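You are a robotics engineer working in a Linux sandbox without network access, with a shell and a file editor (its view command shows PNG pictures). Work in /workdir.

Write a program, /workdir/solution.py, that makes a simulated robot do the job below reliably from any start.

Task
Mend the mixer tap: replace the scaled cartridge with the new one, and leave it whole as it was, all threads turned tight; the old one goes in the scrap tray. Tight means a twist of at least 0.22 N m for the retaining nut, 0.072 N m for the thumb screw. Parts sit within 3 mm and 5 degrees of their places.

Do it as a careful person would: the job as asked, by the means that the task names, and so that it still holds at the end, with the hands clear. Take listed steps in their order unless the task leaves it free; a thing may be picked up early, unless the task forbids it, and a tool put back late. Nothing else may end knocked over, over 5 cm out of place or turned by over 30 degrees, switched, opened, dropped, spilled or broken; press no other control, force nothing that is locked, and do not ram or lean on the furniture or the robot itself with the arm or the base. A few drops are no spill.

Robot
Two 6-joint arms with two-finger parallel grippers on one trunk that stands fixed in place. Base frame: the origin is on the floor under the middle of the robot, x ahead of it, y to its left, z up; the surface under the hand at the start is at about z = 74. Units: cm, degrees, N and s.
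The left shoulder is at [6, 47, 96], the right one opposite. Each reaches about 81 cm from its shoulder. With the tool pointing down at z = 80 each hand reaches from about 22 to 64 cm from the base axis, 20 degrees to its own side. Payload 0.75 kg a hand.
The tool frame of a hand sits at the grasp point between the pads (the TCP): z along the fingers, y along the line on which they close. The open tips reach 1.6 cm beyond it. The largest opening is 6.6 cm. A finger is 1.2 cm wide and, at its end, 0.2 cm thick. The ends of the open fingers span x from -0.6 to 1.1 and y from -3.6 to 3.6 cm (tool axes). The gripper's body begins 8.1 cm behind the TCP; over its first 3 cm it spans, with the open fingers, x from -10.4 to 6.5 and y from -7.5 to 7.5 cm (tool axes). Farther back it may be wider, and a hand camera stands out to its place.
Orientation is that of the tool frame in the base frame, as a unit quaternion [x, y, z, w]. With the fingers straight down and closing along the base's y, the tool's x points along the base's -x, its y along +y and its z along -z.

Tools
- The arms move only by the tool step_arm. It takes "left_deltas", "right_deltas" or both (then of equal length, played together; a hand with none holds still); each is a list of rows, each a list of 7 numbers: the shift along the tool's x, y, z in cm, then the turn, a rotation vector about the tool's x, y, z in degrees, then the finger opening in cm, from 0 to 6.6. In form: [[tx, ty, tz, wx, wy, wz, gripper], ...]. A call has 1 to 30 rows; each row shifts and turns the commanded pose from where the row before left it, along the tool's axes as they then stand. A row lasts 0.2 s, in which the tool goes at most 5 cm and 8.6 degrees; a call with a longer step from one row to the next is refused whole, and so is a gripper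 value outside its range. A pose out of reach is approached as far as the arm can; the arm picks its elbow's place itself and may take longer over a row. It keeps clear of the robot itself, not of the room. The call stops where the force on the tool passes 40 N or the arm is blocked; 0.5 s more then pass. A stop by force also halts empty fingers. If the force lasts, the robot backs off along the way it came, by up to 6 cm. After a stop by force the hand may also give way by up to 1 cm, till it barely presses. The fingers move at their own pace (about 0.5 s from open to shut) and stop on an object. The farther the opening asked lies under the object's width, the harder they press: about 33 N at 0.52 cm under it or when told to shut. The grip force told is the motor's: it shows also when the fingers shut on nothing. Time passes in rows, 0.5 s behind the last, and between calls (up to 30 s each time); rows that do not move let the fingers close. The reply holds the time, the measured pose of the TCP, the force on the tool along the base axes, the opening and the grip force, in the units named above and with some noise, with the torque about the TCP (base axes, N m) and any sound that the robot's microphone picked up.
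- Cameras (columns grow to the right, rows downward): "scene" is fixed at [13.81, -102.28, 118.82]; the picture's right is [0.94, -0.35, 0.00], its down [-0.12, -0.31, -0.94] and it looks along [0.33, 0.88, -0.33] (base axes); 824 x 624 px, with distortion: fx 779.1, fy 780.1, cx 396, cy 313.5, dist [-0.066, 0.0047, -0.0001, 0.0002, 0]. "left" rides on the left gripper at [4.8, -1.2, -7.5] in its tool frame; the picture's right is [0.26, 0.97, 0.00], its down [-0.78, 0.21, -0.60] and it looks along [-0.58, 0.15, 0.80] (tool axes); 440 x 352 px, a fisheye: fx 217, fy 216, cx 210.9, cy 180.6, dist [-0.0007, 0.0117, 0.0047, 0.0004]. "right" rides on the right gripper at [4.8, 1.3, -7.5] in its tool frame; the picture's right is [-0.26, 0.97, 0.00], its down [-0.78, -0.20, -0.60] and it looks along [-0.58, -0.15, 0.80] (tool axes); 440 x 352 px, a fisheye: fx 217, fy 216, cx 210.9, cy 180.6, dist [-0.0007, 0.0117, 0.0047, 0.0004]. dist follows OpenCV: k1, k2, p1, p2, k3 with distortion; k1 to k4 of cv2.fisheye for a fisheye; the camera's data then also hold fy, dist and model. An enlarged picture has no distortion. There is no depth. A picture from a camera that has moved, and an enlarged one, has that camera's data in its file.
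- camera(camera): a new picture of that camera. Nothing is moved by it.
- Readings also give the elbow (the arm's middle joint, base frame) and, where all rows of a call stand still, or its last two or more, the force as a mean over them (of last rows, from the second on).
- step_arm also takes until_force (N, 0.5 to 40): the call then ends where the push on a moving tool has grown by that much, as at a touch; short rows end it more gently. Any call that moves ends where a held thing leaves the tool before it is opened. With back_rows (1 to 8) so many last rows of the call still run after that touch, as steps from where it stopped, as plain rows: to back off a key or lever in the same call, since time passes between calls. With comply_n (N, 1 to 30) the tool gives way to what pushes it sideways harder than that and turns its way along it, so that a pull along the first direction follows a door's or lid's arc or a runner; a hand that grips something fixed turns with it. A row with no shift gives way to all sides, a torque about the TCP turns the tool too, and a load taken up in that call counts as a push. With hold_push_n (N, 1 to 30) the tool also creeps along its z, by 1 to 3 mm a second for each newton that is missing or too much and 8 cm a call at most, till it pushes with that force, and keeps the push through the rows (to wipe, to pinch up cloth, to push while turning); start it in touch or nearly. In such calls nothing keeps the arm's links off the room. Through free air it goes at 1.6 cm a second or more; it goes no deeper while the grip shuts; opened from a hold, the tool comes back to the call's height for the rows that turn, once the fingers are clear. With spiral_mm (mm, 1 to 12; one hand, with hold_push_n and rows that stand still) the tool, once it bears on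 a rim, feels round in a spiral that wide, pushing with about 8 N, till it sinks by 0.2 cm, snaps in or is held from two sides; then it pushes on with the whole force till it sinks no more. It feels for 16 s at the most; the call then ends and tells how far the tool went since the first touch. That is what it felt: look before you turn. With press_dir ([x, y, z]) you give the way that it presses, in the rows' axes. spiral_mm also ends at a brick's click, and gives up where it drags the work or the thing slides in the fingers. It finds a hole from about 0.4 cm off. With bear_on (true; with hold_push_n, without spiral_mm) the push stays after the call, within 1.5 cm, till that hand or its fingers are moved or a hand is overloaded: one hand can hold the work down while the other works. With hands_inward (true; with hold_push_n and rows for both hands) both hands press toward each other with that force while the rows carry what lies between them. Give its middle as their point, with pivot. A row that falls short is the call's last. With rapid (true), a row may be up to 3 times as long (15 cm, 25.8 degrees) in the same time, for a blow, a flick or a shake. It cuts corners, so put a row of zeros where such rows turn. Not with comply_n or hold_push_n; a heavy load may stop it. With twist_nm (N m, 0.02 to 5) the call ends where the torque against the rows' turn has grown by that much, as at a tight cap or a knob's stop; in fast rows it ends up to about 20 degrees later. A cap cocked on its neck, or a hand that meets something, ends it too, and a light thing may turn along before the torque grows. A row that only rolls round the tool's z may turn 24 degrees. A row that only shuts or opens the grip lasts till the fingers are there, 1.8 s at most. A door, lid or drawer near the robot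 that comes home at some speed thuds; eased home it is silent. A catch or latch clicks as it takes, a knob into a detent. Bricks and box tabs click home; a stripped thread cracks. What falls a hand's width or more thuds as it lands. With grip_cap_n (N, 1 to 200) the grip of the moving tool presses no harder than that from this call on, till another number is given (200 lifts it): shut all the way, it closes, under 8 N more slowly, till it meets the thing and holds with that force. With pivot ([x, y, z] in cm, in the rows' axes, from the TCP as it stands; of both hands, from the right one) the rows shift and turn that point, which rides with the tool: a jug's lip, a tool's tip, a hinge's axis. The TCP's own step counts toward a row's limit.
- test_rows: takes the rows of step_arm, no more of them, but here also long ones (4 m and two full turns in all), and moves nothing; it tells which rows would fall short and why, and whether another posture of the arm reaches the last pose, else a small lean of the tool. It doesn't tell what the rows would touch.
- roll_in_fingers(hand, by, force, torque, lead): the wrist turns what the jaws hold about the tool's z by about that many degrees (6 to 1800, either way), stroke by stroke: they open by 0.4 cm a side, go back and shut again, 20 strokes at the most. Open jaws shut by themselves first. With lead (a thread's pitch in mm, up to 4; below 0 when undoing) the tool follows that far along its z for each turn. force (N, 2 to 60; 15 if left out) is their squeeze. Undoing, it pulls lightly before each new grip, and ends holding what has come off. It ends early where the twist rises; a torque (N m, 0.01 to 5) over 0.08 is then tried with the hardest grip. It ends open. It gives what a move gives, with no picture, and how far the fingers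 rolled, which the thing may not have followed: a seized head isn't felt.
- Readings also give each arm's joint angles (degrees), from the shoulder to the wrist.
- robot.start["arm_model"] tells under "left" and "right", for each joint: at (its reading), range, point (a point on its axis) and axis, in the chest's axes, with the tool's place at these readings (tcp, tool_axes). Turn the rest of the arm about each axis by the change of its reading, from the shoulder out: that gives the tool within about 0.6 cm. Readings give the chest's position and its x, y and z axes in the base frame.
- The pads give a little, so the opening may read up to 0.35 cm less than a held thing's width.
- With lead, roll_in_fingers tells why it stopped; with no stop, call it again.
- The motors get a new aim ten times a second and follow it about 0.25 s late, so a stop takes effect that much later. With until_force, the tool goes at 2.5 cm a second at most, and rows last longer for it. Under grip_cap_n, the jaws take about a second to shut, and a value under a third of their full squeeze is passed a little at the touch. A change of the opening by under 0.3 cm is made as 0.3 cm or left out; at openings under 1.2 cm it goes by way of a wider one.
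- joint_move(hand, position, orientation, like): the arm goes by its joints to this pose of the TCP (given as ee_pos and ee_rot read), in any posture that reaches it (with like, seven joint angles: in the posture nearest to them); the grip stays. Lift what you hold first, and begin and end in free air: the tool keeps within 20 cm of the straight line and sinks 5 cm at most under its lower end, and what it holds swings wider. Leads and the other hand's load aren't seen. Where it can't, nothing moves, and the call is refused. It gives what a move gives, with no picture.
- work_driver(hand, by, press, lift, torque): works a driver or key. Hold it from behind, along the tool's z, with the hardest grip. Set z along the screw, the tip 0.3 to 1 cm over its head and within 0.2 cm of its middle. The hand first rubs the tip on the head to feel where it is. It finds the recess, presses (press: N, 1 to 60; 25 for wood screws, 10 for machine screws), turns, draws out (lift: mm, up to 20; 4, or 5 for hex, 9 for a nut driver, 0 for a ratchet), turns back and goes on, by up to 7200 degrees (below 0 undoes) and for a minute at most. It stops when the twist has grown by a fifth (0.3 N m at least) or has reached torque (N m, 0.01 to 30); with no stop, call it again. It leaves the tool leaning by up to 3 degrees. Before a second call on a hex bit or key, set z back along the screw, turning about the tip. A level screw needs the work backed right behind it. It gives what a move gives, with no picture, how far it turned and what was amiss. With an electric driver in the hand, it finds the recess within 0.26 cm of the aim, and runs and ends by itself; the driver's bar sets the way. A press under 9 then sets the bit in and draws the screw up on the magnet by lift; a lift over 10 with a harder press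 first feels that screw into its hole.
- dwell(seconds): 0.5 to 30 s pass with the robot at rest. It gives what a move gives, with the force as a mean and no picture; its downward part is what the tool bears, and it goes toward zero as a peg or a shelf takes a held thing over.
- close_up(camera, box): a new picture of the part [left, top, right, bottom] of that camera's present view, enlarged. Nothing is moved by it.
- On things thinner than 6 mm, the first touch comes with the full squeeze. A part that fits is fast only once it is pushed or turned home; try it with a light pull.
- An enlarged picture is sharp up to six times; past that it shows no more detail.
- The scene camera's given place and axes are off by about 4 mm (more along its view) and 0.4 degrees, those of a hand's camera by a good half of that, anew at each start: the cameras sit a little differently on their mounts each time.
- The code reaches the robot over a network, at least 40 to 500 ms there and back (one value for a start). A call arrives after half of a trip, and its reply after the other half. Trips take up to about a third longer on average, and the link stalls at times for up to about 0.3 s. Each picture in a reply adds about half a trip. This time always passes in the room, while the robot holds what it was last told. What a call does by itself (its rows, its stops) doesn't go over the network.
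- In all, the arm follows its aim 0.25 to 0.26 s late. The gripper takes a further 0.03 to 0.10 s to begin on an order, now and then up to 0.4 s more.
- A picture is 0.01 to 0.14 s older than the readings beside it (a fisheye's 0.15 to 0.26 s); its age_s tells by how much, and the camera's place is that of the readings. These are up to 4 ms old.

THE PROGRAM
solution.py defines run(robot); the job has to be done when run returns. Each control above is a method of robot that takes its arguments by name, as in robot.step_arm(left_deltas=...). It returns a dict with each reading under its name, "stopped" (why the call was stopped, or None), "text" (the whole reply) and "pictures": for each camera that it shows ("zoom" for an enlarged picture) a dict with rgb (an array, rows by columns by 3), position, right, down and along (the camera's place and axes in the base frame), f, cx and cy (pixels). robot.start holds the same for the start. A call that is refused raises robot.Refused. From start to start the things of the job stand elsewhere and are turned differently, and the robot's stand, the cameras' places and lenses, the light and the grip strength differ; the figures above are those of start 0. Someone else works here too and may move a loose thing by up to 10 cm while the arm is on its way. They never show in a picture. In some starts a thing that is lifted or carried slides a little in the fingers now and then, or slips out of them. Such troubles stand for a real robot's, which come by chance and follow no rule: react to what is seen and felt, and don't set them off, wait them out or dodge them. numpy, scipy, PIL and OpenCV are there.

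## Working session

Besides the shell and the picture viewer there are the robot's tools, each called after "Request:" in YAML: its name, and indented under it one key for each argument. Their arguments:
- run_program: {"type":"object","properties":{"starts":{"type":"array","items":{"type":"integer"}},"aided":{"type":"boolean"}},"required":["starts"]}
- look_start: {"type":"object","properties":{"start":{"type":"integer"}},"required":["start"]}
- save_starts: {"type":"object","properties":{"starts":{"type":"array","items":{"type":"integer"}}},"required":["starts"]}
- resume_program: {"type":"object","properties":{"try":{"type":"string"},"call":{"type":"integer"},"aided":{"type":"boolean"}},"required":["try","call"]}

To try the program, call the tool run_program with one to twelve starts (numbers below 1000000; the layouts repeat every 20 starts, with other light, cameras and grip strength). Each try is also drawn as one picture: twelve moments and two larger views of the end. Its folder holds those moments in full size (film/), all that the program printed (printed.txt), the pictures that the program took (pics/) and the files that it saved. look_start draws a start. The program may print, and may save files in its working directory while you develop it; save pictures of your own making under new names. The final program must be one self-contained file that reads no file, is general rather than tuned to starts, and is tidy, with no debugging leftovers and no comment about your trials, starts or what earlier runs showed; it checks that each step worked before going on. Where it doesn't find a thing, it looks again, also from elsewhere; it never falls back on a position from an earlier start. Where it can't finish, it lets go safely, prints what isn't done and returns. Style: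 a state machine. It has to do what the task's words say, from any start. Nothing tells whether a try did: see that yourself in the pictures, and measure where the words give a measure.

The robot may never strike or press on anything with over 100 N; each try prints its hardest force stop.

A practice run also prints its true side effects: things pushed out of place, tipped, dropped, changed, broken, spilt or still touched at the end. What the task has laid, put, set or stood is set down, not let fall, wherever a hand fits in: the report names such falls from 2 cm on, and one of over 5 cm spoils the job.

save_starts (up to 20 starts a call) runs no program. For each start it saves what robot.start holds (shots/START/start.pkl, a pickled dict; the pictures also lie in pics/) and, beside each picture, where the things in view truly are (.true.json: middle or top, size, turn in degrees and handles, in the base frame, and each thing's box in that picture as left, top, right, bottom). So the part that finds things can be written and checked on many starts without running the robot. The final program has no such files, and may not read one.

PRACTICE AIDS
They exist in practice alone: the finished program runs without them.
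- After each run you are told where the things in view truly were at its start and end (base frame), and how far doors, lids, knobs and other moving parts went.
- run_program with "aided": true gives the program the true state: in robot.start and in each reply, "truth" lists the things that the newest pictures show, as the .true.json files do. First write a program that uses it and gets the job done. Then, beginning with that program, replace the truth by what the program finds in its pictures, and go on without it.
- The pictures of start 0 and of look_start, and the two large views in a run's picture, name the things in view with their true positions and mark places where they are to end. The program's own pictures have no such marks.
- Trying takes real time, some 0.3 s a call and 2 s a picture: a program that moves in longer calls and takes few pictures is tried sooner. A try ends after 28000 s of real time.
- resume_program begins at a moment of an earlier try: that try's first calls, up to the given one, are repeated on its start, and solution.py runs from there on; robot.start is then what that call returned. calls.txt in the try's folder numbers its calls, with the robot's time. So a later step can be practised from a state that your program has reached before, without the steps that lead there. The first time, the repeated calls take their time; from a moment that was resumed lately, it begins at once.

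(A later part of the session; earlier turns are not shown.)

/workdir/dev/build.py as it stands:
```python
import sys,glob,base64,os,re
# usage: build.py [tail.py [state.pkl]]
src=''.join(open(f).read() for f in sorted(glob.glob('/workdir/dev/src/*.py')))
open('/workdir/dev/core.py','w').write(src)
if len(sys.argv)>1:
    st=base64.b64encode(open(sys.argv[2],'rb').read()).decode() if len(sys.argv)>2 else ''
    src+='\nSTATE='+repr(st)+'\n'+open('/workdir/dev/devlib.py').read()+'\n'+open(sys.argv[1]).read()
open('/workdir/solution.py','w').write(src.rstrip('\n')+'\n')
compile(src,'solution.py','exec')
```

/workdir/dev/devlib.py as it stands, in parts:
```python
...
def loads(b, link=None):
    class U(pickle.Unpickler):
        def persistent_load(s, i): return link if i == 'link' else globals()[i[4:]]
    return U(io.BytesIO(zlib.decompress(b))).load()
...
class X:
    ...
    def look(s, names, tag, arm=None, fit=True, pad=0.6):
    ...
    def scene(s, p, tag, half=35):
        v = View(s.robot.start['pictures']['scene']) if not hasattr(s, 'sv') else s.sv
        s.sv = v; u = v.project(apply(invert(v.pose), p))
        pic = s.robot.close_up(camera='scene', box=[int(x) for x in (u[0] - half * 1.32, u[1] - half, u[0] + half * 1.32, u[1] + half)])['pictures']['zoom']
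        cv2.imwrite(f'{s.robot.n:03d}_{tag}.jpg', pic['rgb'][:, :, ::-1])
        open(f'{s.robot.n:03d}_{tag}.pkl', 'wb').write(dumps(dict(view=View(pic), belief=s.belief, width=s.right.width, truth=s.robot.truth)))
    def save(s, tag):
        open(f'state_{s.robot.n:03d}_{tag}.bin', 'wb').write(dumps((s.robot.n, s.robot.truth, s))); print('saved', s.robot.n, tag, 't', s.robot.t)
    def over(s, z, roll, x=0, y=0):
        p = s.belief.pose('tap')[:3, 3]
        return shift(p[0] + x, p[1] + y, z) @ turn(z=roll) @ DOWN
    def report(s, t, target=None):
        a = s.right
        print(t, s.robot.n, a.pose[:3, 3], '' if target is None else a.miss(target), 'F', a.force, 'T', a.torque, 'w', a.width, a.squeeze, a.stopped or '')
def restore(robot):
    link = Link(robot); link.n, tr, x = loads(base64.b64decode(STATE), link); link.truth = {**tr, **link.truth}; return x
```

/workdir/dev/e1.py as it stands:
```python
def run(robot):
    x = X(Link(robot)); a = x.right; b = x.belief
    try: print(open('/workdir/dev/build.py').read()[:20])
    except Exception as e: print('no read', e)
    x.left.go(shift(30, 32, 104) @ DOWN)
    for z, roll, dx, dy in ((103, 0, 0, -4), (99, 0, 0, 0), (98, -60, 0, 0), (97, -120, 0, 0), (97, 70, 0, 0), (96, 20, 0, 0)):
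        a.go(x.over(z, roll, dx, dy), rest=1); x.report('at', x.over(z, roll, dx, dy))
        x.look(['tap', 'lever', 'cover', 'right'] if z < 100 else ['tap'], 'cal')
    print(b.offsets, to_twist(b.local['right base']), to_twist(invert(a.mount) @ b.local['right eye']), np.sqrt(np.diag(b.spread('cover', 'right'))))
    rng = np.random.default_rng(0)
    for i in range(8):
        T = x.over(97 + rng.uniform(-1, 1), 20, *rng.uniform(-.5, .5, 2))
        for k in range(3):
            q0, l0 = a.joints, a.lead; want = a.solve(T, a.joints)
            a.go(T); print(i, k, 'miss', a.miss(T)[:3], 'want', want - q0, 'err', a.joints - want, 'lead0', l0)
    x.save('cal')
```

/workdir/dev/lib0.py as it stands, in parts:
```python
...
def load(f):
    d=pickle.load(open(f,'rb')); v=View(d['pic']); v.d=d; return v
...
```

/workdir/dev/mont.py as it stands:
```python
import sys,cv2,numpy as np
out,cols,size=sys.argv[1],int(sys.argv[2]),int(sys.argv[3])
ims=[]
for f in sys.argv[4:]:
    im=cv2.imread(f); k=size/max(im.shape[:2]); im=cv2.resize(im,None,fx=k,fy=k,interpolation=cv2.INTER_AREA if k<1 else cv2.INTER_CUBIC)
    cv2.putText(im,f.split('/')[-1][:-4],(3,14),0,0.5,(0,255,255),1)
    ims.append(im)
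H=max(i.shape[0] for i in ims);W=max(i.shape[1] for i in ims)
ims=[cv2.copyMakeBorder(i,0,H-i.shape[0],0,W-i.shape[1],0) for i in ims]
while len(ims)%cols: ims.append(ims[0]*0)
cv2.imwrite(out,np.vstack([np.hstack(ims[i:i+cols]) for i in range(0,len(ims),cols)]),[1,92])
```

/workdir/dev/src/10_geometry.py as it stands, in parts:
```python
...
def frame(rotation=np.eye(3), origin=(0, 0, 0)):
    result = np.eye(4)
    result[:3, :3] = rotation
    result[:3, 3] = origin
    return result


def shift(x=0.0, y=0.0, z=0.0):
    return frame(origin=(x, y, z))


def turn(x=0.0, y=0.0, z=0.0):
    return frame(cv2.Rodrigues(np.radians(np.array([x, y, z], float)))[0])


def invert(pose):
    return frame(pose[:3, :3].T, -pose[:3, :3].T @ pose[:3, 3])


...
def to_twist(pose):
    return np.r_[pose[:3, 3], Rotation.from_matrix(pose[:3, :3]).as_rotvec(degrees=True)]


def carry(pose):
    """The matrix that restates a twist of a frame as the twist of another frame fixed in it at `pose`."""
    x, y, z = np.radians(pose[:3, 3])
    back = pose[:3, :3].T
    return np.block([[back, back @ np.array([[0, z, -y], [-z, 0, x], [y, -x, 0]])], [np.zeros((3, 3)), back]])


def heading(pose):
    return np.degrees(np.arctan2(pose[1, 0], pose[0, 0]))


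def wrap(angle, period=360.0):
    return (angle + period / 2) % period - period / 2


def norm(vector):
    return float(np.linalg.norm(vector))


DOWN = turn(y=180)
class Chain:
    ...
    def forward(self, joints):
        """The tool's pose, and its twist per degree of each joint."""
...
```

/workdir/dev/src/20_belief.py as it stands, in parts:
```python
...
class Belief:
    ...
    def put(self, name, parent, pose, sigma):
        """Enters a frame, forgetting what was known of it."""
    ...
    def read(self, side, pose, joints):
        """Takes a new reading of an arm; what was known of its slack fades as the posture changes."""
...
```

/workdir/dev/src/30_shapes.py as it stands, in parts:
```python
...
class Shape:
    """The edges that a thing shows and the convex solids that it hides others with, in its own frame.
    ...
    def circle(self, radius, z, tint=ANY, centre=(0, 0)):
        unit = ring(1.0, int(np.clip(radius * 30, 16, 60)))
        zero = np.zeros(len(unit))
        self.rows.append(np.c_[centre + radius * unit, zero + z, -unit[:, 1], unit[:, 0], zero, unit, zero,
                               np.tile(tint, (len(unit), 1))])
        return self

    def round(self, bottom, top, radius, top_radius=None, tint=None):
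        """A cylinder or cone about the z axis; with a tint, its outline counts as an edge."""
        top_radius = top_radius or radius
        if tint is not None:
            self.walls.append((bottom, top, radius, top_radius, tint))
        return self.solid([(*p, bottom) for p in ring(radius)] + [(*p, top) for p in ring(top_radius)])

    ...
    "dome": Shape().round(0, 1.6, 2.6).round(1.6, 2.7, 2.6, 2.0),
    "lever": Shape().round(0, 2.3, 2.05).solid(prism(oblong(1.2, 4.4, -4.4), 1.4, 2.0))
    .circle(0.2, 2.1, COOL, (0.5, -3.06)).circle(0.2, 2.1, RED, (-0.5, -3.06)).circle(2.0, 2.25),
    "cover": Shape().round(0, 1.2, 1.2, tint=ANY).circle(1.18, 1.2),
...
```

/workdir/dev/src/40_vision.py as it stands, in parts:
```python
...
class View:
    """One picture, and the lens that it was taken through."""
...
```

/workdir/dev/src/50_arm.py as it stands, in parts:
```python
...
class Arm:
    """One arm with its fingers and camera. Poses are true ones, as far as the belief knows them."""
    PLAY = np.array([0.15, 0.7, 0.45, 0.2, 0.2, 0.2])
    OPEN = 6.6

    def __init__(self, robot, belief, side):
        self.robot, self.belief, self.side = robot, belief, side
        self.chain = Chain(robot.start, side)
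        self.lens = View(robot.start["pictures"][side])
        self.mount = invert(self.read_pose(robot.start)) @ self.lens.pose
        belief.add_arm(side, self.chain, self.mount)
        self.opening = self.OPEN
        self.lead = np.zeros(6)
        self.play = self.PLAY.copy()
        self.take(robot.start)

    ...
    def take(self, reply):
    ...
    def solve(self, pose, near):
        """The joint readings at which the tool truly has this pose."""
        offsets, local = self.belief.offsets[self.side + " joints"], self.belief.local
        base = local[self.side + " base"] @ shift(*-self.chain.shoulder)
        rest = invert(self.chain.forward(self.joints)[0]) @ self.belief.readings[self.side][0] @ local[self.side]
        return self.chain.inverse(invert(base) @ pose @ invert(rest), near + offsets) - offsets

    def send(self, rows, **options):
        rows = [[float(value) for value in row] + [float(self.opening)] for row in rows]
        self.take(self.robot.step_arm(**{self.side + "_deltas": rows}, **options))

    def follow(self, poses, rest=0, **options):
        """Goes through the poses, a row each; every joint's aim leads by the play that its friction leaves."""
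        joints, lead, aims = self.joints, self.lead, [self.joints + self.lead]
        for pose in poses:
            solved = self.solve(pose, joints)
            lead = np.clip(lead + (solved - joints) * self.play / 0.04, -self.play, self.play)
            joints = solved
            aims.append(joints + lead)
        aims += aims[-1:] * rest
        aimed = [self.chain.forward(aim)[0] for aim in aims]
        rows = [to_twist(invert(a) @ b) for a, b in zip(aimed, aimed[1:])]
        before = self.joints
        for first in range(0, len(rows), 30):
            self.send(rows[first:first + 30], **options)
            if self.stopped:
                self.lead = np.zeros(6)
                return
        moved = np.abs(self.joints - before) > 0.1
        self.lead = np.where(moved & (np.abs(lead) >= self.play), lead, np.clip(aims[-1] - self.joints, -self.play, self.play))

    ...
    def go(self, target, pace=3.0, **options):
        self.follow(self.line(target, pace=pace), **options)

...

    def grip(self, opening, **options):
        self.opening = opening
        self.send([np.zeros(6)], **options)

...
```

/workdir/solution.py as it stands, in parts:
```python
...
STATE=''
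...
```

View /tmp/a.jpg

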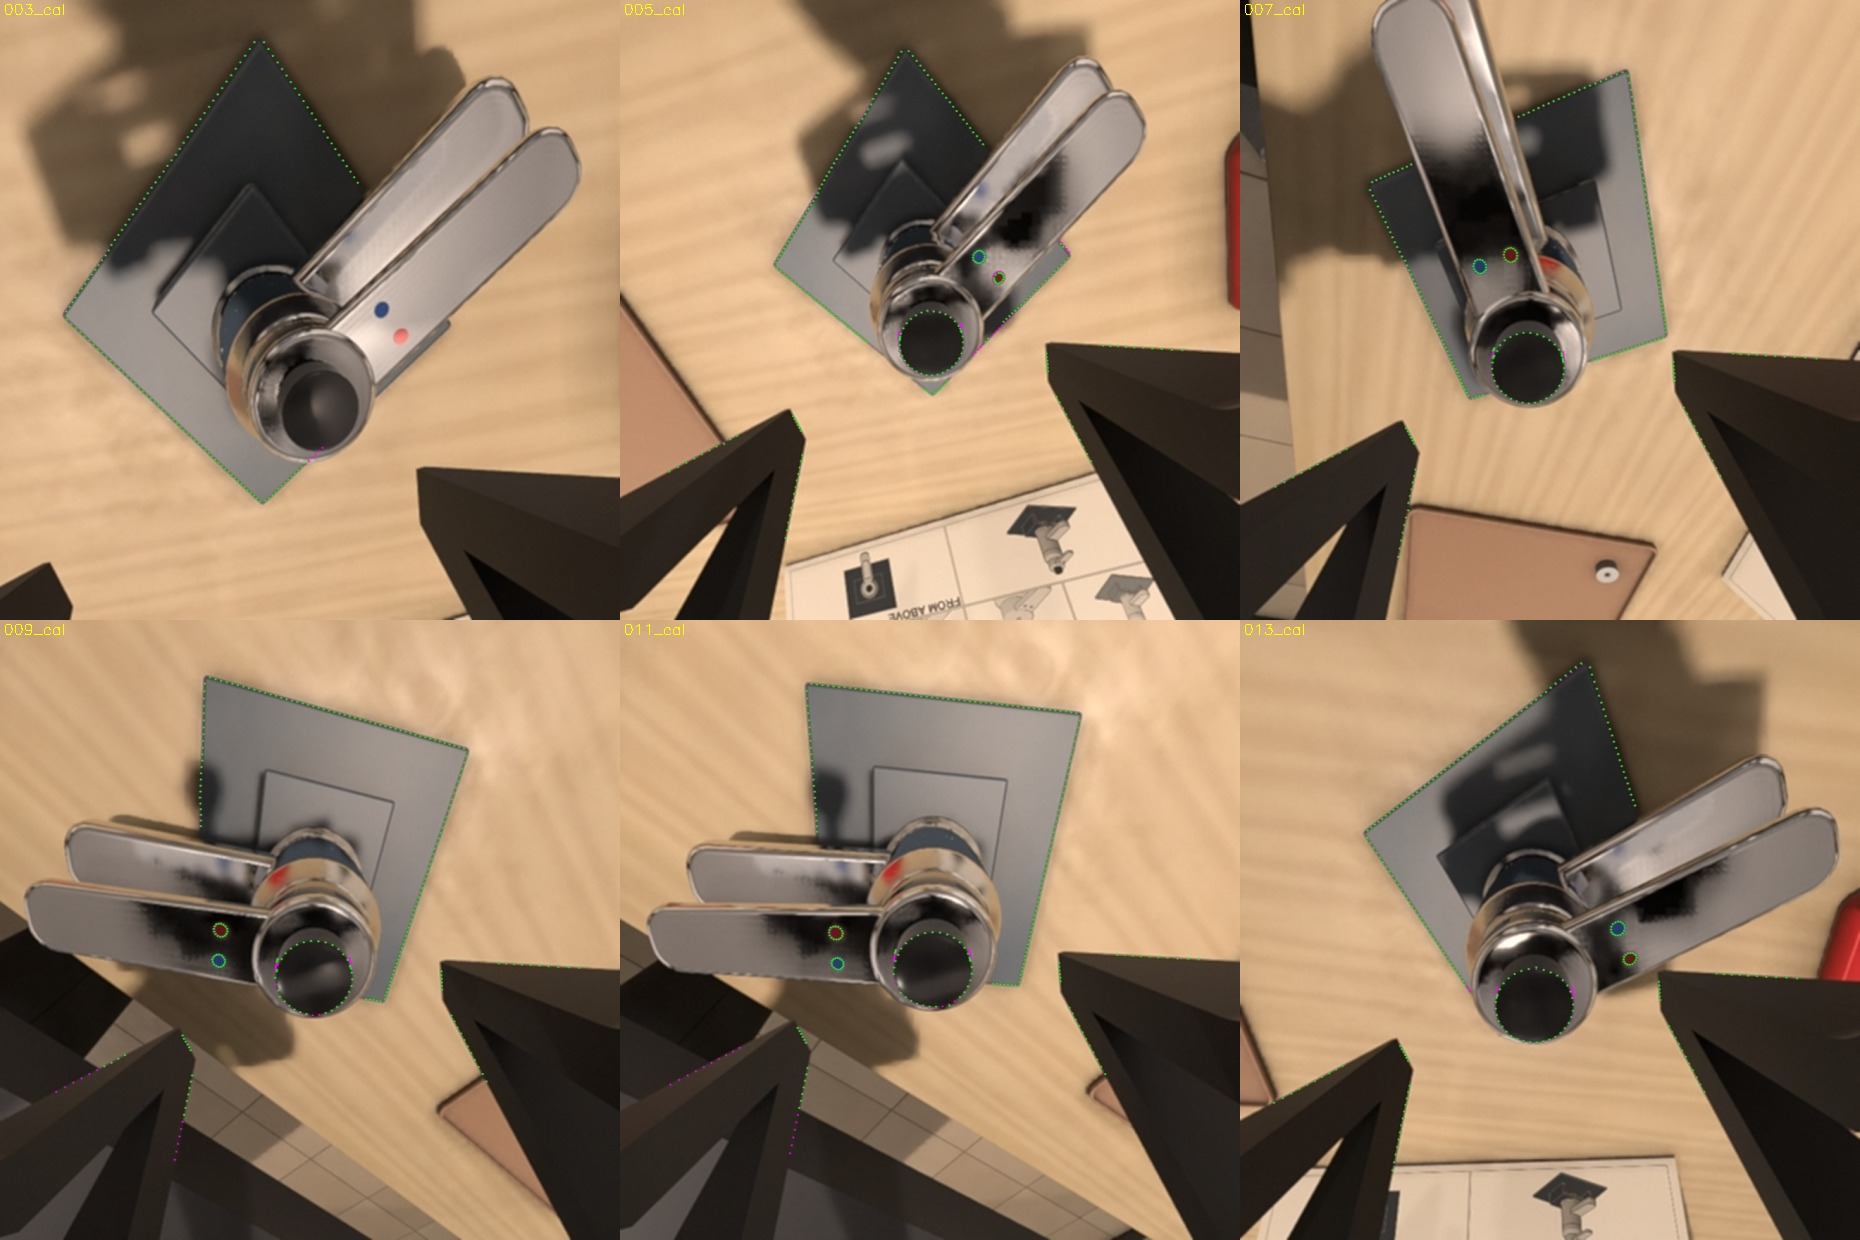

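```bash
cd /workdir && python3 - <<'E'
import re
s=open('dev/devlib.py').read()
s=s.replace("loads(base64.b64decode(STATE), link)","loads(open(STATE,'rb').read(), link)")
open('dev/devlib.py','w').write(s)
s=open('dev/build.py').read()
s=s.replace("base64.b64encode(open(sys.argv[2],'rb').read()).decode()","os.path.abspath(sys.argv[2])")
open('dev/build.py','w').write(s)
E
cat > dev/e2.py <<'E'
def run(robot):
    x = restore(robot); a = x.right; b = x.belief
    a.go(x.over(99, 20)); 
    cmd = a.joints + a.lead; log = []
    def jmove(d, n=1, tag='', rest=0):
        nonlocal cmd
        P = [a.chain.forward(cmd + d * min(i, n) / n)[0] for i in range(n + 1 + rest)]
        a.send([to_twist(invert(p) @ q) for p, q in zip(P, P[1:])]); cmd = cmd + d
        log.append((tag, cmd.copy(), a.joints.copy(), np.array(x.robot.last['right_joint angles']), a.force, a.torque, x.robot.t))
    u = np.array([.06, -.15, .12, .08, .08, .08])
    for s, n in ((1, 14), (-1, 22), (1, 22)):
        for i in range(n): jmove(s * u, tag='creep')
    for n in (1, 3, 8):
        for s in (-1, 1):
            jmove(s * u * 18, n, tag=f'rev{n}'); jmove(0 * u, tag='wait'); jmove(s * u * 4, n, tag=f'on{n}'); jmove(s * u * 2, n, tag=f'on{n}')
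    for i in range(3): jmove(0 * u, rest=10, tag='long')
    pickle.dump(log, open('fr.pkl', 'wb'))
E
python3 dev/build.py dev/e2.py runs/005_start0/state_037_cal.bin
```

```text
(no output)
```

Request:
resume_program:
  try: "005_start0"
  call: 37
  aided: true

```text
start 0: the program ran to its end; ended at 152 s after 86 calls; force stops 0; side effects: none; picture: runs/006_start0/film.png
truly, at the start (base frame, cm): mixer body middle [39.0, -11.0, 80.7], turned -146.0 degrees; new cartridge middle [55.6, -55.8, 77.7], turned -88.0 degrees; mixer lever middle [38.2, -9.8, 90.7], turned -146.0 degrees; dome shroud middle [40.1, -12.6, 87.8], turned -146.0 degrees; screw cover middle [40.1, -12.6, 92.2], turned -146.0 degrees; scrap top [42.9, 16.4, 74.4], turned -79.0 degrees; scrap tray middle [42.9, 16.4, 75.5], turned -79.0 degrees; brown parts tray middle [47.2, -48.1, 74.8], turned -88.0 degrees
truly, at the end (base frame, cm): mixer body middle [39.0, -11.0, 80.7], turned -146.0 degrees; new cartridge middle [55.6, -55.8, 77.7], turned -88.0 degrees; mixer lever middle [38.2, -9.8, 90.7], turned -146.0 degrees; dome shroud middle [40.1, -12.6, 87.8], turned -146.0 degrees; screw cover middle [40.1, -12.6, 92.2], turned -146.0 degrees; scrap top [42.9, 16.4, 74.4], turned -79.0 degrees; scrap tray middle [42.9, 16.4, 75.5], turned -79.0 degrees; tap leaflet middle [75.6, -15.7, 87.3], turned -83.0 degrees
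```

```bash
cd /workdir && python3 - <<'E'
import pickle,numpy as np
np.set_printoptions(precision=2,suppress=True,linewidth=200,floatmode='fixed',sign=' ')
L=pickle.load(open('runs/006_start0/fr.pkl','rb'))
c0=L[0][1];q0=L[0][2]
for t,c,q,r,F,T,tt in L: print(t.ljust(5),'q',q-q0,'lag',c-q,'r-q',(r[[0,1,3,4,5,6]]-q)[[2,4]],F)
E
```

```text
creep q [ 0.00  0.00  0.00  0.00  0.00  0.00] lag [ 0.14 -0.90 -0.12  0.37  0.05  0.09] r-q [ 0.12 -0.03] [ 2.20  1.40 -3.40]
creep q [ 0.21 -0.29  0.12  0.12 -0.06 -0.02] lag [-0.01 -0.76 -0.12  0.33  0.19  0.19] r-q [ 0.00  0.02] [ 4.00  3.50 -1.20]
creep q [ 0.27 -0.37  0.06  0.05 -0.01 -0.07] lag [-0.01 -0.83  0.06  0.48  0.22  0.32] r-q [ 0.06 -0.02] [ 7.20  7.50  0.40]
creep q [ 0.33 -0.45  0.16  0.19  0.15 -0.01] lag [-0.01 -0.90  0.08  0.42  0.14  0.34] r-q [-0.04  0.11] [ 5.90  4.70 -1.30]
creep q [ 0.32 -0.38 -0.01  0.26  0.35  0.09] lag [ 0.06 -1.12  0.37  0.43  0.02  0.32] r-q [ 0.13 -0.08] [ 5.70  5.00 -1.20]
creep q [ 0.43 -0.60  0.13  0.29  0.26  0.09] lag [ 0.01 -1.05  0.35  0.48  0.19  0.40] r-q [-0.01  0.00] [ 6.30  5.50 -0.90]
creep q [ 0.46 -0.72  0.13  0.54  0.51  0.70] lag [ 0.04 -1.08  0.47  0.31  0.02 -0.13] r-q [ 0.09 -0.04] [ 5.60  5.80 -0.60]
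creep q [ 0.59 -0.96  0.19  0.57  0.53  0.84] lag [-0.04 -0.99  0.53  0.36  0.08 -0.19] r-q [ 0.03 -0.06] [ 8.80  8.50  2.50]
creep q [ 0.63 -1.29  0.49  0.50  0.46  0.87] lag [-0.01 -0.81  0.35  0.51  0.23 -0.15] r-q [-0.08  0.00] [ 9.20  7.40  1.40]
creep q [ 0.75 -1.58  0.81  0.58  0.54  1.00] lag [-0.07 -0.67  0.15  0.51  0.24 -0.19] r-q [ 0.01 -0.07] [ 9.50  9.30  2.60]
creep q [ 0.86 -1.64  0.86  0.52  0.45  1.10] lag [-0.12 -0.76  0.22  0.65  0.40 -0.21] r-q [ 0.06  0.02] [ 7.10  7.00  0.60]
creep q [ 0.87 -1.70  0.97  1.16  0.48  1.25] lag [-0.08 -0.85  0.23  0.09  0.45 -0.28] r-q [-0.06  0.08] [ 6.90  6.60  0.60]
creep q [ 0.87 -1.98  1.21  1.23  0.62  1.14] lag [-0.01 -0.72  0.11  0.10  0.39 -0.09] r-q [ 0.11 -0.05] [ 7.60  6.90  1.80]
creep q [ 0.90 -2.18  1.44  1.16  0.50  1.16] lag [ 0.02 -0.66  0.00  0.25  0.59 -0.04] r-q [-0.12  0.06] [ 8.70  9.00  1.30]
creep q [ 0.90 -2.19  1.40  1.16  0.54  1.16] lag [-0.04 -0.51 -0.08  0.17  0.47 -0.12] r-q [-0.09  0.03] [ 4.80  4.10 -0.40]
creep q [ 0.87 -2.26  1.48  1.25  0.47  1.14] lag [-0.07 -0.29 -0.28 -0.00  0.47 -0.17] r-q [-0.16  0.10] [ 4.40  5.20  0.50]
creep q [ 0.93 -2.16  1.28  1.00  0.61  1.18] lag [-0.19 -0.24 -0.20  0.17  0.24 -0.29] r-q [ 0.04  0.05] [-1.00 -0.90 -3.00]
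creep q [ 0.93 -2.14  1.19  1.00  0.68  1.19] lag [-0.26 -0.11 -0.23  0.09  0.09 -0.38] r-q [ 0.02 -0.02] [-2.40 -3.40 -3.20]
creep q [ 0.91 -2.20  1.12  1.02  0.66  1.17] lag [-0.29  0.10 -0.28 -0.01  0.03 -0.44] r-q [-0.00  0.01] [-2.90 -3.40 -2.70]
creep q [ 0.90 -2.08  0.76  0.95  0.80  1.04] lag [-0.35  0.13 -0.04 -0.02 -0.19 -0.40] r-q [ 0.15 -0.23] [-1.50 -0.50 -0.40]
creep q [ 0.84 -2.09  0.75  0.90  0.57  1.09] lag [-0.34  0.29 -0.15 -0.05 -0.04 -0.52] r-q [ 0.17 -0.10] [-2.50 -2.80 -0.80]
creep q [ 0.65 -2.25  1.02  0.92  0.30  1.01] lag [-0.21  0.60 -0.54 -0.15  0.15 -0.53] r-q [-0.11  0.17] [-3.90 -3.70 -1.30]
creep q [ 0.68 -2.14  0.82  0.82  0.47  0.93] lag [-0.30  0.64 -0.46 -0.13 -0.09 -0.52] r-q [-0.00  0.00] [-6.40 -5.80 -3.30]
creep q [ 0.53 -2.14  0.69  0.84  0.42  0.78] lag [-0.22  0.79 -0.45 -0.23 -0.13 -0.46] r-q [ 0.02  0.04] [-6.00 -5.80 -1.80]
creep q [ 0.50 -1.91  0.35  0.51  0.50  0.27] lag [-0.24  0.71 -0.23  0.02 -0.29 -0.02] r-q [ 0.17 -0.13] [-6.30 -6.40 -2.10]
creep q [ 0.46 -1.73  0.22  0.50  0.44  0.23] lag [-0.26  0.68 -0.22 -0.05 -0.31 -0.06] r-q [ 0.10 -0.08] [-6.80 -6.60 -2.60]
creep q [ 0.38 -1.69  0.20  0.50  0.43  0.15] lag [-0.24  0.79 -0.32 -0.13 -0.37 -0.06] r-q [ 0.02 -0.06] [-5.70 -5.20 -1.40]
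creep q [ 0.26 -1.56  0.06  0.37 -0.33  0.16] lag [-0.18  0.81 -0.30 -0.07  0.30 -0.15] r-q [-0.04  0.09] [ 0.00  0.10  1.30]
creep q [ 0.22 -1.51 -0.00  0.36 -0.32  0.00] lag [-0.20  0.91 -0.36 -0.15  0.21 -0.08] r-q [ 0.02 -0.02] [-1.10 -1.80  1.30]
creep q [ 0.23 -1.43 -0.08  0.36 -0.32 -0.00] lag [-0.27  0.98 -0.40 -0.23  0.13 -0.15] r-q [ 0.00 -0.01] [-5.00 -6.40 -2.00]
creep q [ 0.14 -1.23 -0.21  0.34 -0.23 -0.09] lag [-0.24  0.93 -0.38 -0.28 -0.04 -0.14] r-q [ 0.13 -0.00] [-6.50 -7.00 -2.70]
creep q [ 0.14 -1.28 -0.09 -0.12 -0.53 -0.10] lag [-0.30  1.13 -0.63  0.09  0.19 -0.22] r-q [-0.09  0.10] [-3.30 -3.70 -1.30]
creep q [-0.00 -1.22 -0.00 -0.03 -0.75 -0.12] lag [-0.22  1.22 -0.83 -0.08  0.32 -0.27] r-q [-0.18  0.12] [-4.00 -4.80 -0.50]
creep q [-0.05 -0.93 -0.32 -0.15 -0.50 -0.29] lag [-0.23  1.08 -0.64 -0.04 -0.01 -0.18] r-q [ 0.04 -0.03] [-5.90 -4.50 -2.20]
creep q [-0.25 -0.58 -0.62 -0.16 -0.55 -0.49] lag [-0.09  0.88 -0.46 -0.11 -0.04 -0.07] r-q [ 0.04  0.02] [-7.80 -6.30 -2.30]
creep q [-0.24 -0.40 -0.80 -0.48 -0.60 -0.48] lag [-0.16  0.85 -0.40  0.13 -0.07 -0.15] r-q [ 0.02 -0.03] [-5.90 -5.50 -1.60]
creep q [-0.22 -0.36 -0.81 -0.54 -0.72 -0.46] lag [-0.12  0.66 -0.27  0.28  0.14 -0.09] r-q [ 0.03 -0.01] [-0.70 -0.90  0.20]
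creep q [-0.22 -0.36 -0.78 -0.54 -0.76 -0.46] lag [-0.06  0.51 -0.18  0.36  0.25 -0.01] r-q [-0.01  0.03] [ 2.10  0.60  2.00]
creep q [-0.17 -0.39 -0.74 -0.54 -0.76 -0.41] lag [-0.05  0.39 -0.10  0.43  0.34  0.02] r-q [-0.04  0.03] [ 2.80  2.30  2.40]
creep q [-0.19 -0.29 -0.89 -0.11 -0.32 -0.43] lag [ 0.03  0.14  0.17  0.09 -0.03  0.12] r-q [ 0.11 -0.11] [ 2.30  1.70  1.20]
creep q [-0.14 -0.33 -0.81 -0.20 -0.29 -0.38] lag [ 0.04  0.03  0.21  0.26  0.02  0.15] r-q [ 0.13 -0.05] [ 0.70  1.00 -0.30]
creep q [-0.01 -0.39 -0.71 -0.20 -0.34 -0.26] lag [-0.03 -0.06  0.23  0.33  0.15  0.10] r-q [ 0.02  0.00] [ 3.20  2.70  0.40]
creep q [-0.01 -0.38 -0.68 -0.13 -0.28 -0.25] lag [ 0.03 -0.22  0.32  0.34  0.17  0.18] r-q [ 0.10 -0.06] [ 6.60  6.70  1.90]
creep q [ 0.11 -0.40 -0.51 -0.15 -0.27 -0.13] lag [-0.03 -0.35  0.27  0.44  0.24  0.14] r-q [ 0.02 -0.07] [ 6.10  6.00  2.00]
creep q [ 0.13 -0.37 -0.29 -0.20 -0.19 -0.22] lag [ 0.01 -0.53  0.17  0.57  0.24  0.31] r-q [ 0.21 -0.14] [ 8.50  8.10  1.90]
creep q [ 0.21 -0.46 -0.04 -0.13 -0.25 -0.13] lag [-0.01 -0.59  0.04  0.58  0.38  0.30] r-q [ 0.06 -0.08] [ 8.30  7.90  1.40]
creep q [ 0.22 -0.54  0.09  0.52 -0.21  0.00] lag [ 0.04 -0.66  0.03  0.02  0.42  0.25] r-q [-0.07 -0.02] [ 6.40  6.60  1.30]
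creep q [ 0.34 -0.66  0.24  0.25 -0.04  0.12] lag [-0.02 -0.69  0.00  0.37  0.33  0.21] r-q [ 0.08  0.00] [ 8.30  8.40  1.70]
creep q [ 0.42 -0.73  0.20  0.50  0.03  0.20] lag [-0.04 -0.77  0.16  0.19  0.34  0.21] r-q [ 0.11 -0.06] [ 8.00  7.70  0.00]
creep q [ 0.40 -0.99  0.36  0.59  0.06  0.18] lag [ 0.04 -0.66  0.12  0.18  0.39  0.31] r-q [ 0.06  0.00] [ 8.00  8.40  0.60]
creep q [ 0.41 -1.24  0.70  0.60 -0.02  0.30] lag [ 0.09 -0.56 -0.09  0.26  0.55  0.27] r-q [-0.08  0.08] [ 8.10  8.40  2.20]
creep q [ 0.47 -1.55  1.02  0.60 -0.04  0.25] lag [ 0.08 -0.40 -0.30  0.33  0.65  0.39] r-q [-0.01  0.01] [ 8.40  8.30  2.60]
creep q [ 0.55 -1.50  0.96  0.70  0.48  0.45] lag [ 0.07 -0.60 -0.12  0.32  0.21  0.28] r-q [-0.04  0.09] [ 2.60  2.50 -1.60]
creep q [ 0.65 -1.53  0.98  0.70  0.50  0.54] lag [ 0.03 -0.72 -0.02  0.39  0.28  0.26] r-q [ 0.04  0.07] [ 5.90  5.20 -0.30]
creep q [ 0.78 -1.52  0.93  0.79  0.63  1.15] lag [-0.04 -0.88  0.15  0.38  0.22 -0.26] r-q [ 0.09 -0.06] [ 4.70  5.20 -0.80]
creep q [ 0.76 -1.57  0.97  0.86  0.73  1.13] lag [ 0.04 -0.98  0.24  0.39  0.20 -0.16] r-q [ 0.05 -0.06] [ 4.90  4.90 -0.50]
creep q [ 0.87 -1.72  0.91  0.87  0.94  1.24] lag [-0.01 -0.98  0.41  0.46  0.08 -0.19] r-q [ 0.11 -0.17] [ 6.50  6.60 -0.50]
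creep q [ 0.89 -1.91  1.05  1.05  0.85  1.26] lag [ 0.03 -0.94  0.39  0.36  0.24 -0.13] r-q [-0.03  0.01] [ 7.50  7.60  1.20]
rev1  q [-0.14 -0.98 -0.11  0.19 -0.20 -0.13] lag [-0.02  0.83 -0.61 -0.22 -0.15 -0.18] r-q [ 0.03  0.06] [-6.00 -6.30 -3.00]
wait  q [-0.12 -0.75 -0.45  0.12 -0.18 -0.11] lag [-0.05  0.60 -0.27 -0.15 -0.17 -0.20] r-q [ 0.06  0.04] [-7.20 -7.30 -1.50]
on1   q [-0.21 -0.16 -0.94 -0.18 -0.50 -0.21] lag [-0.19  0.61 -0.26 -0.17 -0.17 -0.42] r-q [ 0.05  0.06] [-3.20 -3.30 -0.30]
on1   q [-0.32  0.06 -1.09 -0.22 -0.82 -0.42] lag [-0.21  0.69 -0.35 -0.28 -0.01 -0.37] r-q [ 0.11 -0.11] [-7.50 -7.40 -2.90]
rev1  q [ 0.60 -1.02  0.30  0.49  0.38  0.49] lag [-0.04 -0.93  0.42  0.44  0.23  0.16] r-q [ 0.02 -0.02] [ 6.40  7.30  0.40]
wait  q [ 0.59 -1.04  0.29  0.56  0.51  0.48] lag [-0.03 -0.91  0.43  0.37  0.10  0.17] r-q [ 0.03 -0.05] [ 6.80  5.90  0.60]
on1   q [ 0.83 -1.78  0.94  0.60  0.45  0.96] lag [-0.03 -0.77  0.26  0.65  0.48  0.01] r-q [-0.02  0.02] [ 8.30  7.80  1.40]
on1   q [ 0.89 -1.75  0.83  1.00  1.23  1.02] lag [ 0.03 -1.10  0.61  0.41 -0.14  0.11] r-q [ 0.09 -0.06] [ 4.90  4.20 -0.60]
rev3  q [ 0.15 -0.77 -0.69  0.04  0.15  0.15] lag [-0.31  0.62 -0.03 -0.07 -0.50 -0.46] r-q [ 0.11 -0.09] [-7.60 -6.60 -1.50]
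wait  q [ 0.14 -0.70 -0.82  0.04  0.21  0.13] lag [-0.30  0.55  0.10 -0.07 -0.56 -0.45] r-q [ 0.24 -0.15] [-5.40 -5.70 -2.00]
on3   q [-0.21 -0.48 -0.78 -0.13 -0.66 -0.32] lag [-0.19  0.93 -0.42 -0.22 -0.01 -0.32] r-q [-0.10  0.12] [-5.80 -4.90 -2.10]
on3   q [-0.20 -0.15 -0.95 -0.54 -0.80 -0.32] lag [-0.32  0.90 -0.49  0.03 -0.03 -0.48] r-q [-0.04  0.06] [-6.40 -6.50 -2.40]
rev3  q [ 0.68 -1.07  0.23  0.50  0.51  0.56] lag [-0.12 -0.88  0.49  0.44  0.11  0.09] r-q [-0.01 -0.04] [ 7.90  8.30  1.60]
wait  q [ 0.63 -1.12  0.29  0.65  0.52  0.52] lag [-0.07 -0.83  0.43  0.28  0.09  0.13] r-q [-0.07  0.05] [ 7.70  8.80  0.50]
on3   q [ 0.92 -1.87  0.99  0.67  0.58  0.92] lag [-0.12 -0.68  0.21  0.58  0.35  0.05] r-q [-0.07  0.09] [ 8.20  7.80  1.90]
on3   q [ 0.94 -2.19  1.33  1.25  0.55  0.96] lag [-0.02 -0.66  0.11  0.16  0.54  0.17] r-q [-0.01  0.12] [ 8.90  9.10  2.20]
rev8  q [ 0.19 -0.97 -0.30 -0.07 -0.37  0.08] lag [-0.35  0.82 -0.42  0.04  0.03 -0.39] r-q [ 0.02  0.04] [-5.90 -6.70 -1.90]
wait  q [ 0.17 -0.94 -0.36 -0.07 -0.35  0.06] lag [-0.33  0.79 -0.36  0.04  0.00 -0.38] r-q [-0.02  0.02] [-6.40 -5.70 -1.00]
on8   q [-0.07 -0.52 -0.56 -0.47 -0.71 -0.18] lag [-0.33  0.97 -0.64  0.12  0.04 -0.45] r-q [-0.12  0.08] [-4.70 -2.60 -1.50]
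on8   q [-0.18 -0.10 -0.99 -0.41 -0.62 -0.29] lag [-0.34  0.85 -0.45 -0.10 -0.21 -0.50] r-q [ 0.10 -0.01] [-6.80 -5.60 -2.50]
rev8  q [ 0.51 -1.31  0.59  0.63  0.57  0.52] lag [ 0.05 -0.64  0.13  0.30  0.04  0.13] r-q [ 0.03 -0.00] [ 2.30  4.00 -1.90]
wait  q [ 0.52 -1.36  0.54  0.77  0.85  0.53] lag [ 0.04 -0.59  0.18  0.17 -0.24  0.12] r-q [ 0.07 -0.08] [ 5.70  5.70  0.60]
on8   q [ 0.72 -1.76  0.96  1.03  0.79  0.73] lag [ 0.08 -0.78  0.24  0.22  0.14  0.24] r-q [ 0.06 -0.13] [ 8.60  8.60  2.40]
on8   q [ 0.95 -2.14  1.30  0.98  0.74  0.96] lag [-0.03 -0.71  0.14  0.44  0.35  0.17] r-q [ 0.12 -0.07] [ 8.90  7.70  1.00]
long  q [ 0.96 -2.22  1.36  0.98  0.76  0.97] lag [-0.04 -0.63  0.08  0.44  0.33  0.16] r-q [ 0.06 -0.10] [ 7.30  6.50  0.40]
long  q [ 0.94 -2.38  1.49  1.07  0.72  0.95] lag [-0.02 -0.47 -0.05  0.35  0.37  0.18] r-q [ 0.03  0.05] [ 4.90  5.90  0.30]
long  q [ 0.96 -2.46  1.57  1.07  0.72  0.98] lag [-0.04 -0.39 -0.12  0.34  0.37  0.15] r-q [-0.05  0.04] [ 6.20  6.40  0.30]
```

```bash
cd /workdir && python3 - <<'E'
s=open('dev/src/50_arm.py').read()
a=s.index('    def follow(');b=s.index('    def grip(')
s=s[:a]+'''    def drive(self, path, rest=0, **options):
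        """Goes through joint readings, a row each; every joint's aim leads by the play that its friction leaves."""
        before, lead, aims = self.joints, self.lead, [self.joints + self.lead]
        for last, joints in zip([before] + path, path):
            lead = np.clip(lead + (joints - last) * self.PLAY / 0.06, -self.PLAY, self.PLAY)
            aims.append(joints + lead)
        aimed = [self.chain.forward(aim)[0] for aim in aims + aims[-1:] * rest]
        rows = [to_twist(invert(a) @ b) for a, b in zip(aimed, aimed[1:])]
        for first in range(0, len(rows), 30):
            self.send(rows[first:first + 30], **options)
            if self.stopped:
                self.lead = np.zeros(6)
                return
        moved = (self.joints - before) * np.sign(lead) > 0.06
        self.lead = np.where(moved, lead, np.clip(aims[-1] - self.joints, -0.7 * self.PLAY, 0.7 * self.PLAY))

    def follow(self, poses, **options):
        path = [self.joints]
        for pose in poses:
            path.append(self.solve(pose, path[-1]))
        self.drive(path[1:], **options)

    def bearing(self, pose):
        return np.degrees(np.arctan2(*(pose[:3, 3] - self.chain.shoulder)[1::-1]))

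    def wrist_turn(self, pose):
        """How far the hand is turned, seen from above, from where its last joint is centred."""
        return wrap(heading(pose @ DOWN) - self.bearing(pose))

    def line(self, target, start=None, pace=3.0):
        """Poses along the straight way to a target, at most `pace` cm apart, that keep the last joint in its range."""
        start = self.pose if start is None else start
        spin = self.wrist_turn(target) - self.wrist_turn(start) + self.bearing(target) - self.bearing(start)
        lean, way = to_twist(invert(turn(z=spin) @ start) @ target)[3:], target[:3, 3] - start[:3, 3]
        count = int(np.ceil(max(norm(way) / pace, (abs(spin) + norm(lean)) / min(6.5, 8 * pace), 1e-3)))
        return [frame((turn(z=spin * part) @ start @ turn(*lean * part))[:3, :3], start[:3, 3] + way * part)
                for part in np.arange(1, count + 1) / count]

    def go(self, target, pace=3.0, **options):
        self.follow(self.line(target, pace=pace), **options)

    def miss(self, target, tip=0.0):
        """How far the point `tip` cm ahead of the TCP is off its place, and the tool off its axes, in the tool's frame."""
        return to_twist(invert(target @ shift(z=tip)) @ self.pose @ shift(z=tip))

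    def nudge(self, target, tip=0.0, rows=1, **options):
        """A short move by the three big joints alone: the wrist's joints slip by too much at a time."""
        jacobian = carry(shift(z=tip)) @ self.chain.forward(self.joints)[1]
        step = np.zeros(6)
        step[:3] = -np.linalg.solve(jacobian[:3, :3].T @ jacobian[:3, :3] + 2e-4 * np.eye(3),
                                    jacobian[:3, :3].T @ self.miss(target, tip)[:3])
        self.drive([self.joints + step * (row + 1) / rows for row in range(rows)], **options)

    def settle(self, target, tip=0.0, within=0.05, tries=8):
        for attempt in range(tries):
            miss = self.miss(target, tip)
            if norm(miss[3:]) > 0.8 + 0.1 * attempt:
                self.go(target, pace=0.5)
            elif norm(miss[:2]) > within * (1 + attempt / tries) or abs(miss[2]) > 3 * within:
                self.nudge(target, tip, rows=2)
            else:
                break

'''+s[b:]
s=s.replace("PLAY = np.array([0.15, 0.7, 0.45, 0.2, 0.2, 0.2])","PLAY = np.array([0.09, 0.6, 0.24, 0.15, 0.12, 0.15])").replace("        self.play = self.PLAY.copy()\n","")
open('dev/src/50_arm.py','w').write(s)
s=open('dev/src/30_shapes.py').read()
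s=s.replace(".circle(2.0, 2.25)",".circle(2.05, 2.15)").replace('Shape().round(0, 2.3, 2.05)','Shape().round(0, 2.15, 2.05)')
open('dev/src/30_shapes.py','w').write(s)
E
cat > dev/e3.py <<'E'
def run(robot):
    x = restore(robot); a = x.right; b = x.belief; top = b.pose('tap')[:3, 3] + [0, 0, 16.5]
    a.take(robot.start); a.lead = np.zeros(6)
    b.put('scene', None, View(pickle.load(open('/workdir/shots/0/start.pkl','rb'))['pictures']['scene']).pose, [.4, .4, .6, .4, .4, .4])
    x.sv = View(pickle.load(open('/workdir/shots/0/start.pkl','rb'))['pictures']['scene'])
    x.scene(top - [0, 0, 7], 'whole', 110); x.scene(top, 'before', 45)
    a.opening = 4.0
    T = x.over(95.5, -20); a.go(T); a.settle(T); x.report('above', T); x.look(['tap', 'lever', 'cover', 'right'], 'above')
    T = x.over(93.4, -20); a.go(T, pace=.5); x.report('down', T); a.settle(T); x.report('settled', T)
    x.scene(top, 'open', 45); x.look(['cover', 'lever'], 'open')
    a.grip(0, grip_cap_n=15); x.report('grip', T); a.send([np.zeros(6)] * 3); x.report('grip', T)
    x.scene(top, 'grip', 45); x.look(['cover'], 'grip', fit=False, pad=1.5)
    for i in range(8):
        a.send([[0, 0, -.2, 0, 0, 0]] * 2); x.report('pull', T)
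    x.scene(top, 'pulled', 45); x.look(['cover'], 'pulled', fit=False, pad=2.5)
    x.save('cover_off')
E
python3 dev/build.py dev/e3.py runs/005_start0/state_037_cal.bin
```

```text
(no output)
```

Request:
resume_program:
  try: "005_start0"
  call: 37
  aided: true

```text
start 0: the program ran to its end; ended at 82 s after 28 calls; force stops 0; side effects: mx cover is still touched; picture: runs/007_start0/film.png
truly, at the start (base frame, cm): mixer body middle [39.0, -11.0, 80.7], turned -146.0 degrees; new cartridge middle [55.6, -55.8, 77.7], turned -88.0 degrees; mixer lever middle [38.2, -9.8, 90.7], turned -146.0 degrees; dome shroud middle [40.1, -12.6, 87.8], turned -146.0 degrees; screw cover middle [40.1, -12.6, 92.2], turned -146.0 degrees; scrap top [42.9, 16.4, 74.4], turned -79.0 degrees; scrap tray middle [42.9, 16.4, 75.5], turned -79.0 degrees; brown parts tray middle [47.2, -48.1, 74.8], turned -88.0 degrees
truly, at the end (base frame, cm): mixer body middle [39.0, -11.0, 80.7], turned -146.0 degrees; new cartridge middle [55.6, -55.8, 77.7], turned -88.0 degrees; mixer lever middle [38.2, -9.8, 90.7], turned -146.0 degrees; dome shroud middle [40.1, -12.6, 87.8], turned -146.0 degrees; thumb screw middle [40.1, -12.6, 91.5], turned -146.0 degrees; screw cover middle [40.1, -12.5, 95.3], turned -146.0 degrees; scrap top [42.9, 16.4, 74.4], turned -79.0 degrees; scrap tray middle [42.9, 16.4, 75.5], turned -79.0 degrees; tap leaflet middle [75.6, -15.7, 87.3], turned -83.0 degrees; brown parts tray middle [47.2, -48.1, 74.8], turned -88.0 degrees
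above 42 [ 40.12 -12.54  95.5 ] [ 0.01  0.06 -0.   -0.07  0.39  0.59] F [-6.9 -5.5 -1. ] T [ 0.08 -0.04  0.  ] w 4.01 0.0 
  fit tap n 139 share 1.00 surprise 1.3 [-0.    0.02  0.05  0.02 -0.02 -0.02]
  fit lever n 87 share 0.79 surprise 0.8 [-0.    0.01 -0.01 -0.08 -0.   -0.19]
  fit cover n 51 share 0.73 surprise 0.9 [ 0.    0.01 -0.03 -0.02  0.   -0.  ]
  fit right n 54 share 1.00 surprise 0.3 [-0.    0.    0.    0.01  0.   -0.03]
down 44 [ 40.25 -12.58  93.5 ] [-0.13  0.06 -0.1  -0.5  -0.15  0.01] F [1.3 0.  3. ] T [-0.05  0.16  0.  ] w 4.01 0.1 
settled 49 [ 40.1  -12.53  93.28] [ 0.02  0.06  0.12 -0.01 -0.   -0.44] F [ 2.7  2.8 -2. ] T [ 0.05 -0.1   0.01] w 4.01 0.2 
  fit cover n 51 share 0.84 surprise 2.2 [ 0.05 -0.01 -0.04 -0.   -0.    0.01]
  fit lever n 74 share 0.68 surprise 1.4 [ 0.01  0.   -0.04 -0.07  0.01 -0.16]
grip 52 [ 40.19 -12.54  93.7 ] [-0.06  0.07 -0.3  -0.24 -0.07 -0.3 ] F [ 2.9  1.8 -0.7] T [ 0.03 -0.04 -0.02] w 2.28 12.4 
grip 53 [ 40.19 -12.55  93.73] [-0.07  0.07 -0.33 -0.24 -0.07 -0.3 ] F [ 1.1  1.7 -0.3] T [ 0.11 -0.04 -0.04] w 2.26 16.0 
pull 56 [ 40.19 -12.54  93.97] [-0.06  0.08 -0.57 -0.13 -0.09 -0.32] F [ 0.2 -0.8 -3. ] T [ 0.11 -0.12 -0.03] w 2.26 15.8 
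pull 57 [ 40.13 -12.56  94.1 ] [-0.02  0.04 -0.7  -0.02 -0.1  -0.32] F [ 1.5  0.  -3.4] T [ 0.18 -0.09  0.  ] w 2.26 16.0 
pull 58 [ 40.12 -12.58  94.4 ] [-0.02  0.02 -1.    0.12 -0.01 -0.33] F [ 2.1  1.2 -4.5] T [ 0.16 -0.08 -0.01] w 2.26 15.8 
pull 59 [ 40.11 -12.6   94.71] [-0.01 -0.01 -1.31  0.23 -0.02 -0.34] F [ 1.1  0.9 -3.6] T [ 0.13 -0.08  0.  ] w 2.26 16.0 
pull 60 [ 40.21 -12.51  95.23] [-0.07  0.12 -1.83  0.    0.01 -0.36] F [ 0.9  0.9 -3.2] T [ 0.12 -0.07 -0.01] w 2.26 16.3 
pull 61 [ 40.19 -12.52  95.73] [-0.06  0.1  -2.33 -0.02 -0.1  -0.37] F [ 4.6  3.1 -3.2] T [ 0.08 -0.07 -0.01] w 2.26 16.0 
pull 62 [ 40.2  -12.51  96.14] [-0.06  0.11 -2.74 -0.02 -0.1  -0.27] F [ 0.1 -0.2 -3.8] T [ 0.12 -0.1   0.  ] w 2.26 15.9 
pull 63 [ 40.21 -12.52  96.54] [-0.07  0.11 -3.14  0.09 -0.11 -0.29] F [ 0.5  0.3 -3.2] T [ 0.13 -0.1   0.03] w 2.26 15.9 
saved 65 cover_off t 80.8
```

```bash
cd /workdir/runs/007_start0 && ls; python3 ../../dev/mont.py /tmp/a.jpg 4 480 0*_*.jpg; cut -c1-260 calls_log.txt | sed -n '14,18p'
```

```text
038_whole.jpg
038_whole.pkl
039_before.jpg
039_before.pkl
043_above.jpg
043_above.pkl
050_open.jpg
050_open.pkl
051_open.jpg
051_open.pkl
054_grip.jpg
054_grip.pkl
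055_grip.jpg
055_grip.pkl
064_pulled.jpg
064_pulled.pkl
065_pulled.jpg
065_pulled.pkl
calls.txt
calls_log.txt
film
film.png
pics
printed.txt
solution.py
state_065_cover_off.bin
51 65.2 close_up {'camera': 'right', 'box': [159, 17, 340, 193]} -> 
52 68.5 step_arm {'right_deltas': (1, [0.0, 0.0, 0.0, 0.0, 0.0, 0.0], 0.0), 'grip_cap_n': 15} -> [40.73, -13.5, 93.59] [2.9, 1.8, -0.7] [0.03, -0.04, -0.02] 2.28 12.4 ['heard: pop']
53 69.9 step_arm {'right_deltas': (3, [0.0, 0.0, 0.0, 0.0, 0.0, 0.0], 0.0)} -> [40.73, -13.51, 93.62] [1.1, 1.7, -0.3] [0.11, -0.04, -0.04] 2.26 16.0 
54 69.9 close_up {'camera': 'scene', 'box': [280, 238, 399, 328]} -> 
55 69.9 close_up {'camera': 'right', 'box': [153, 92, 265, 205]} -> 
```

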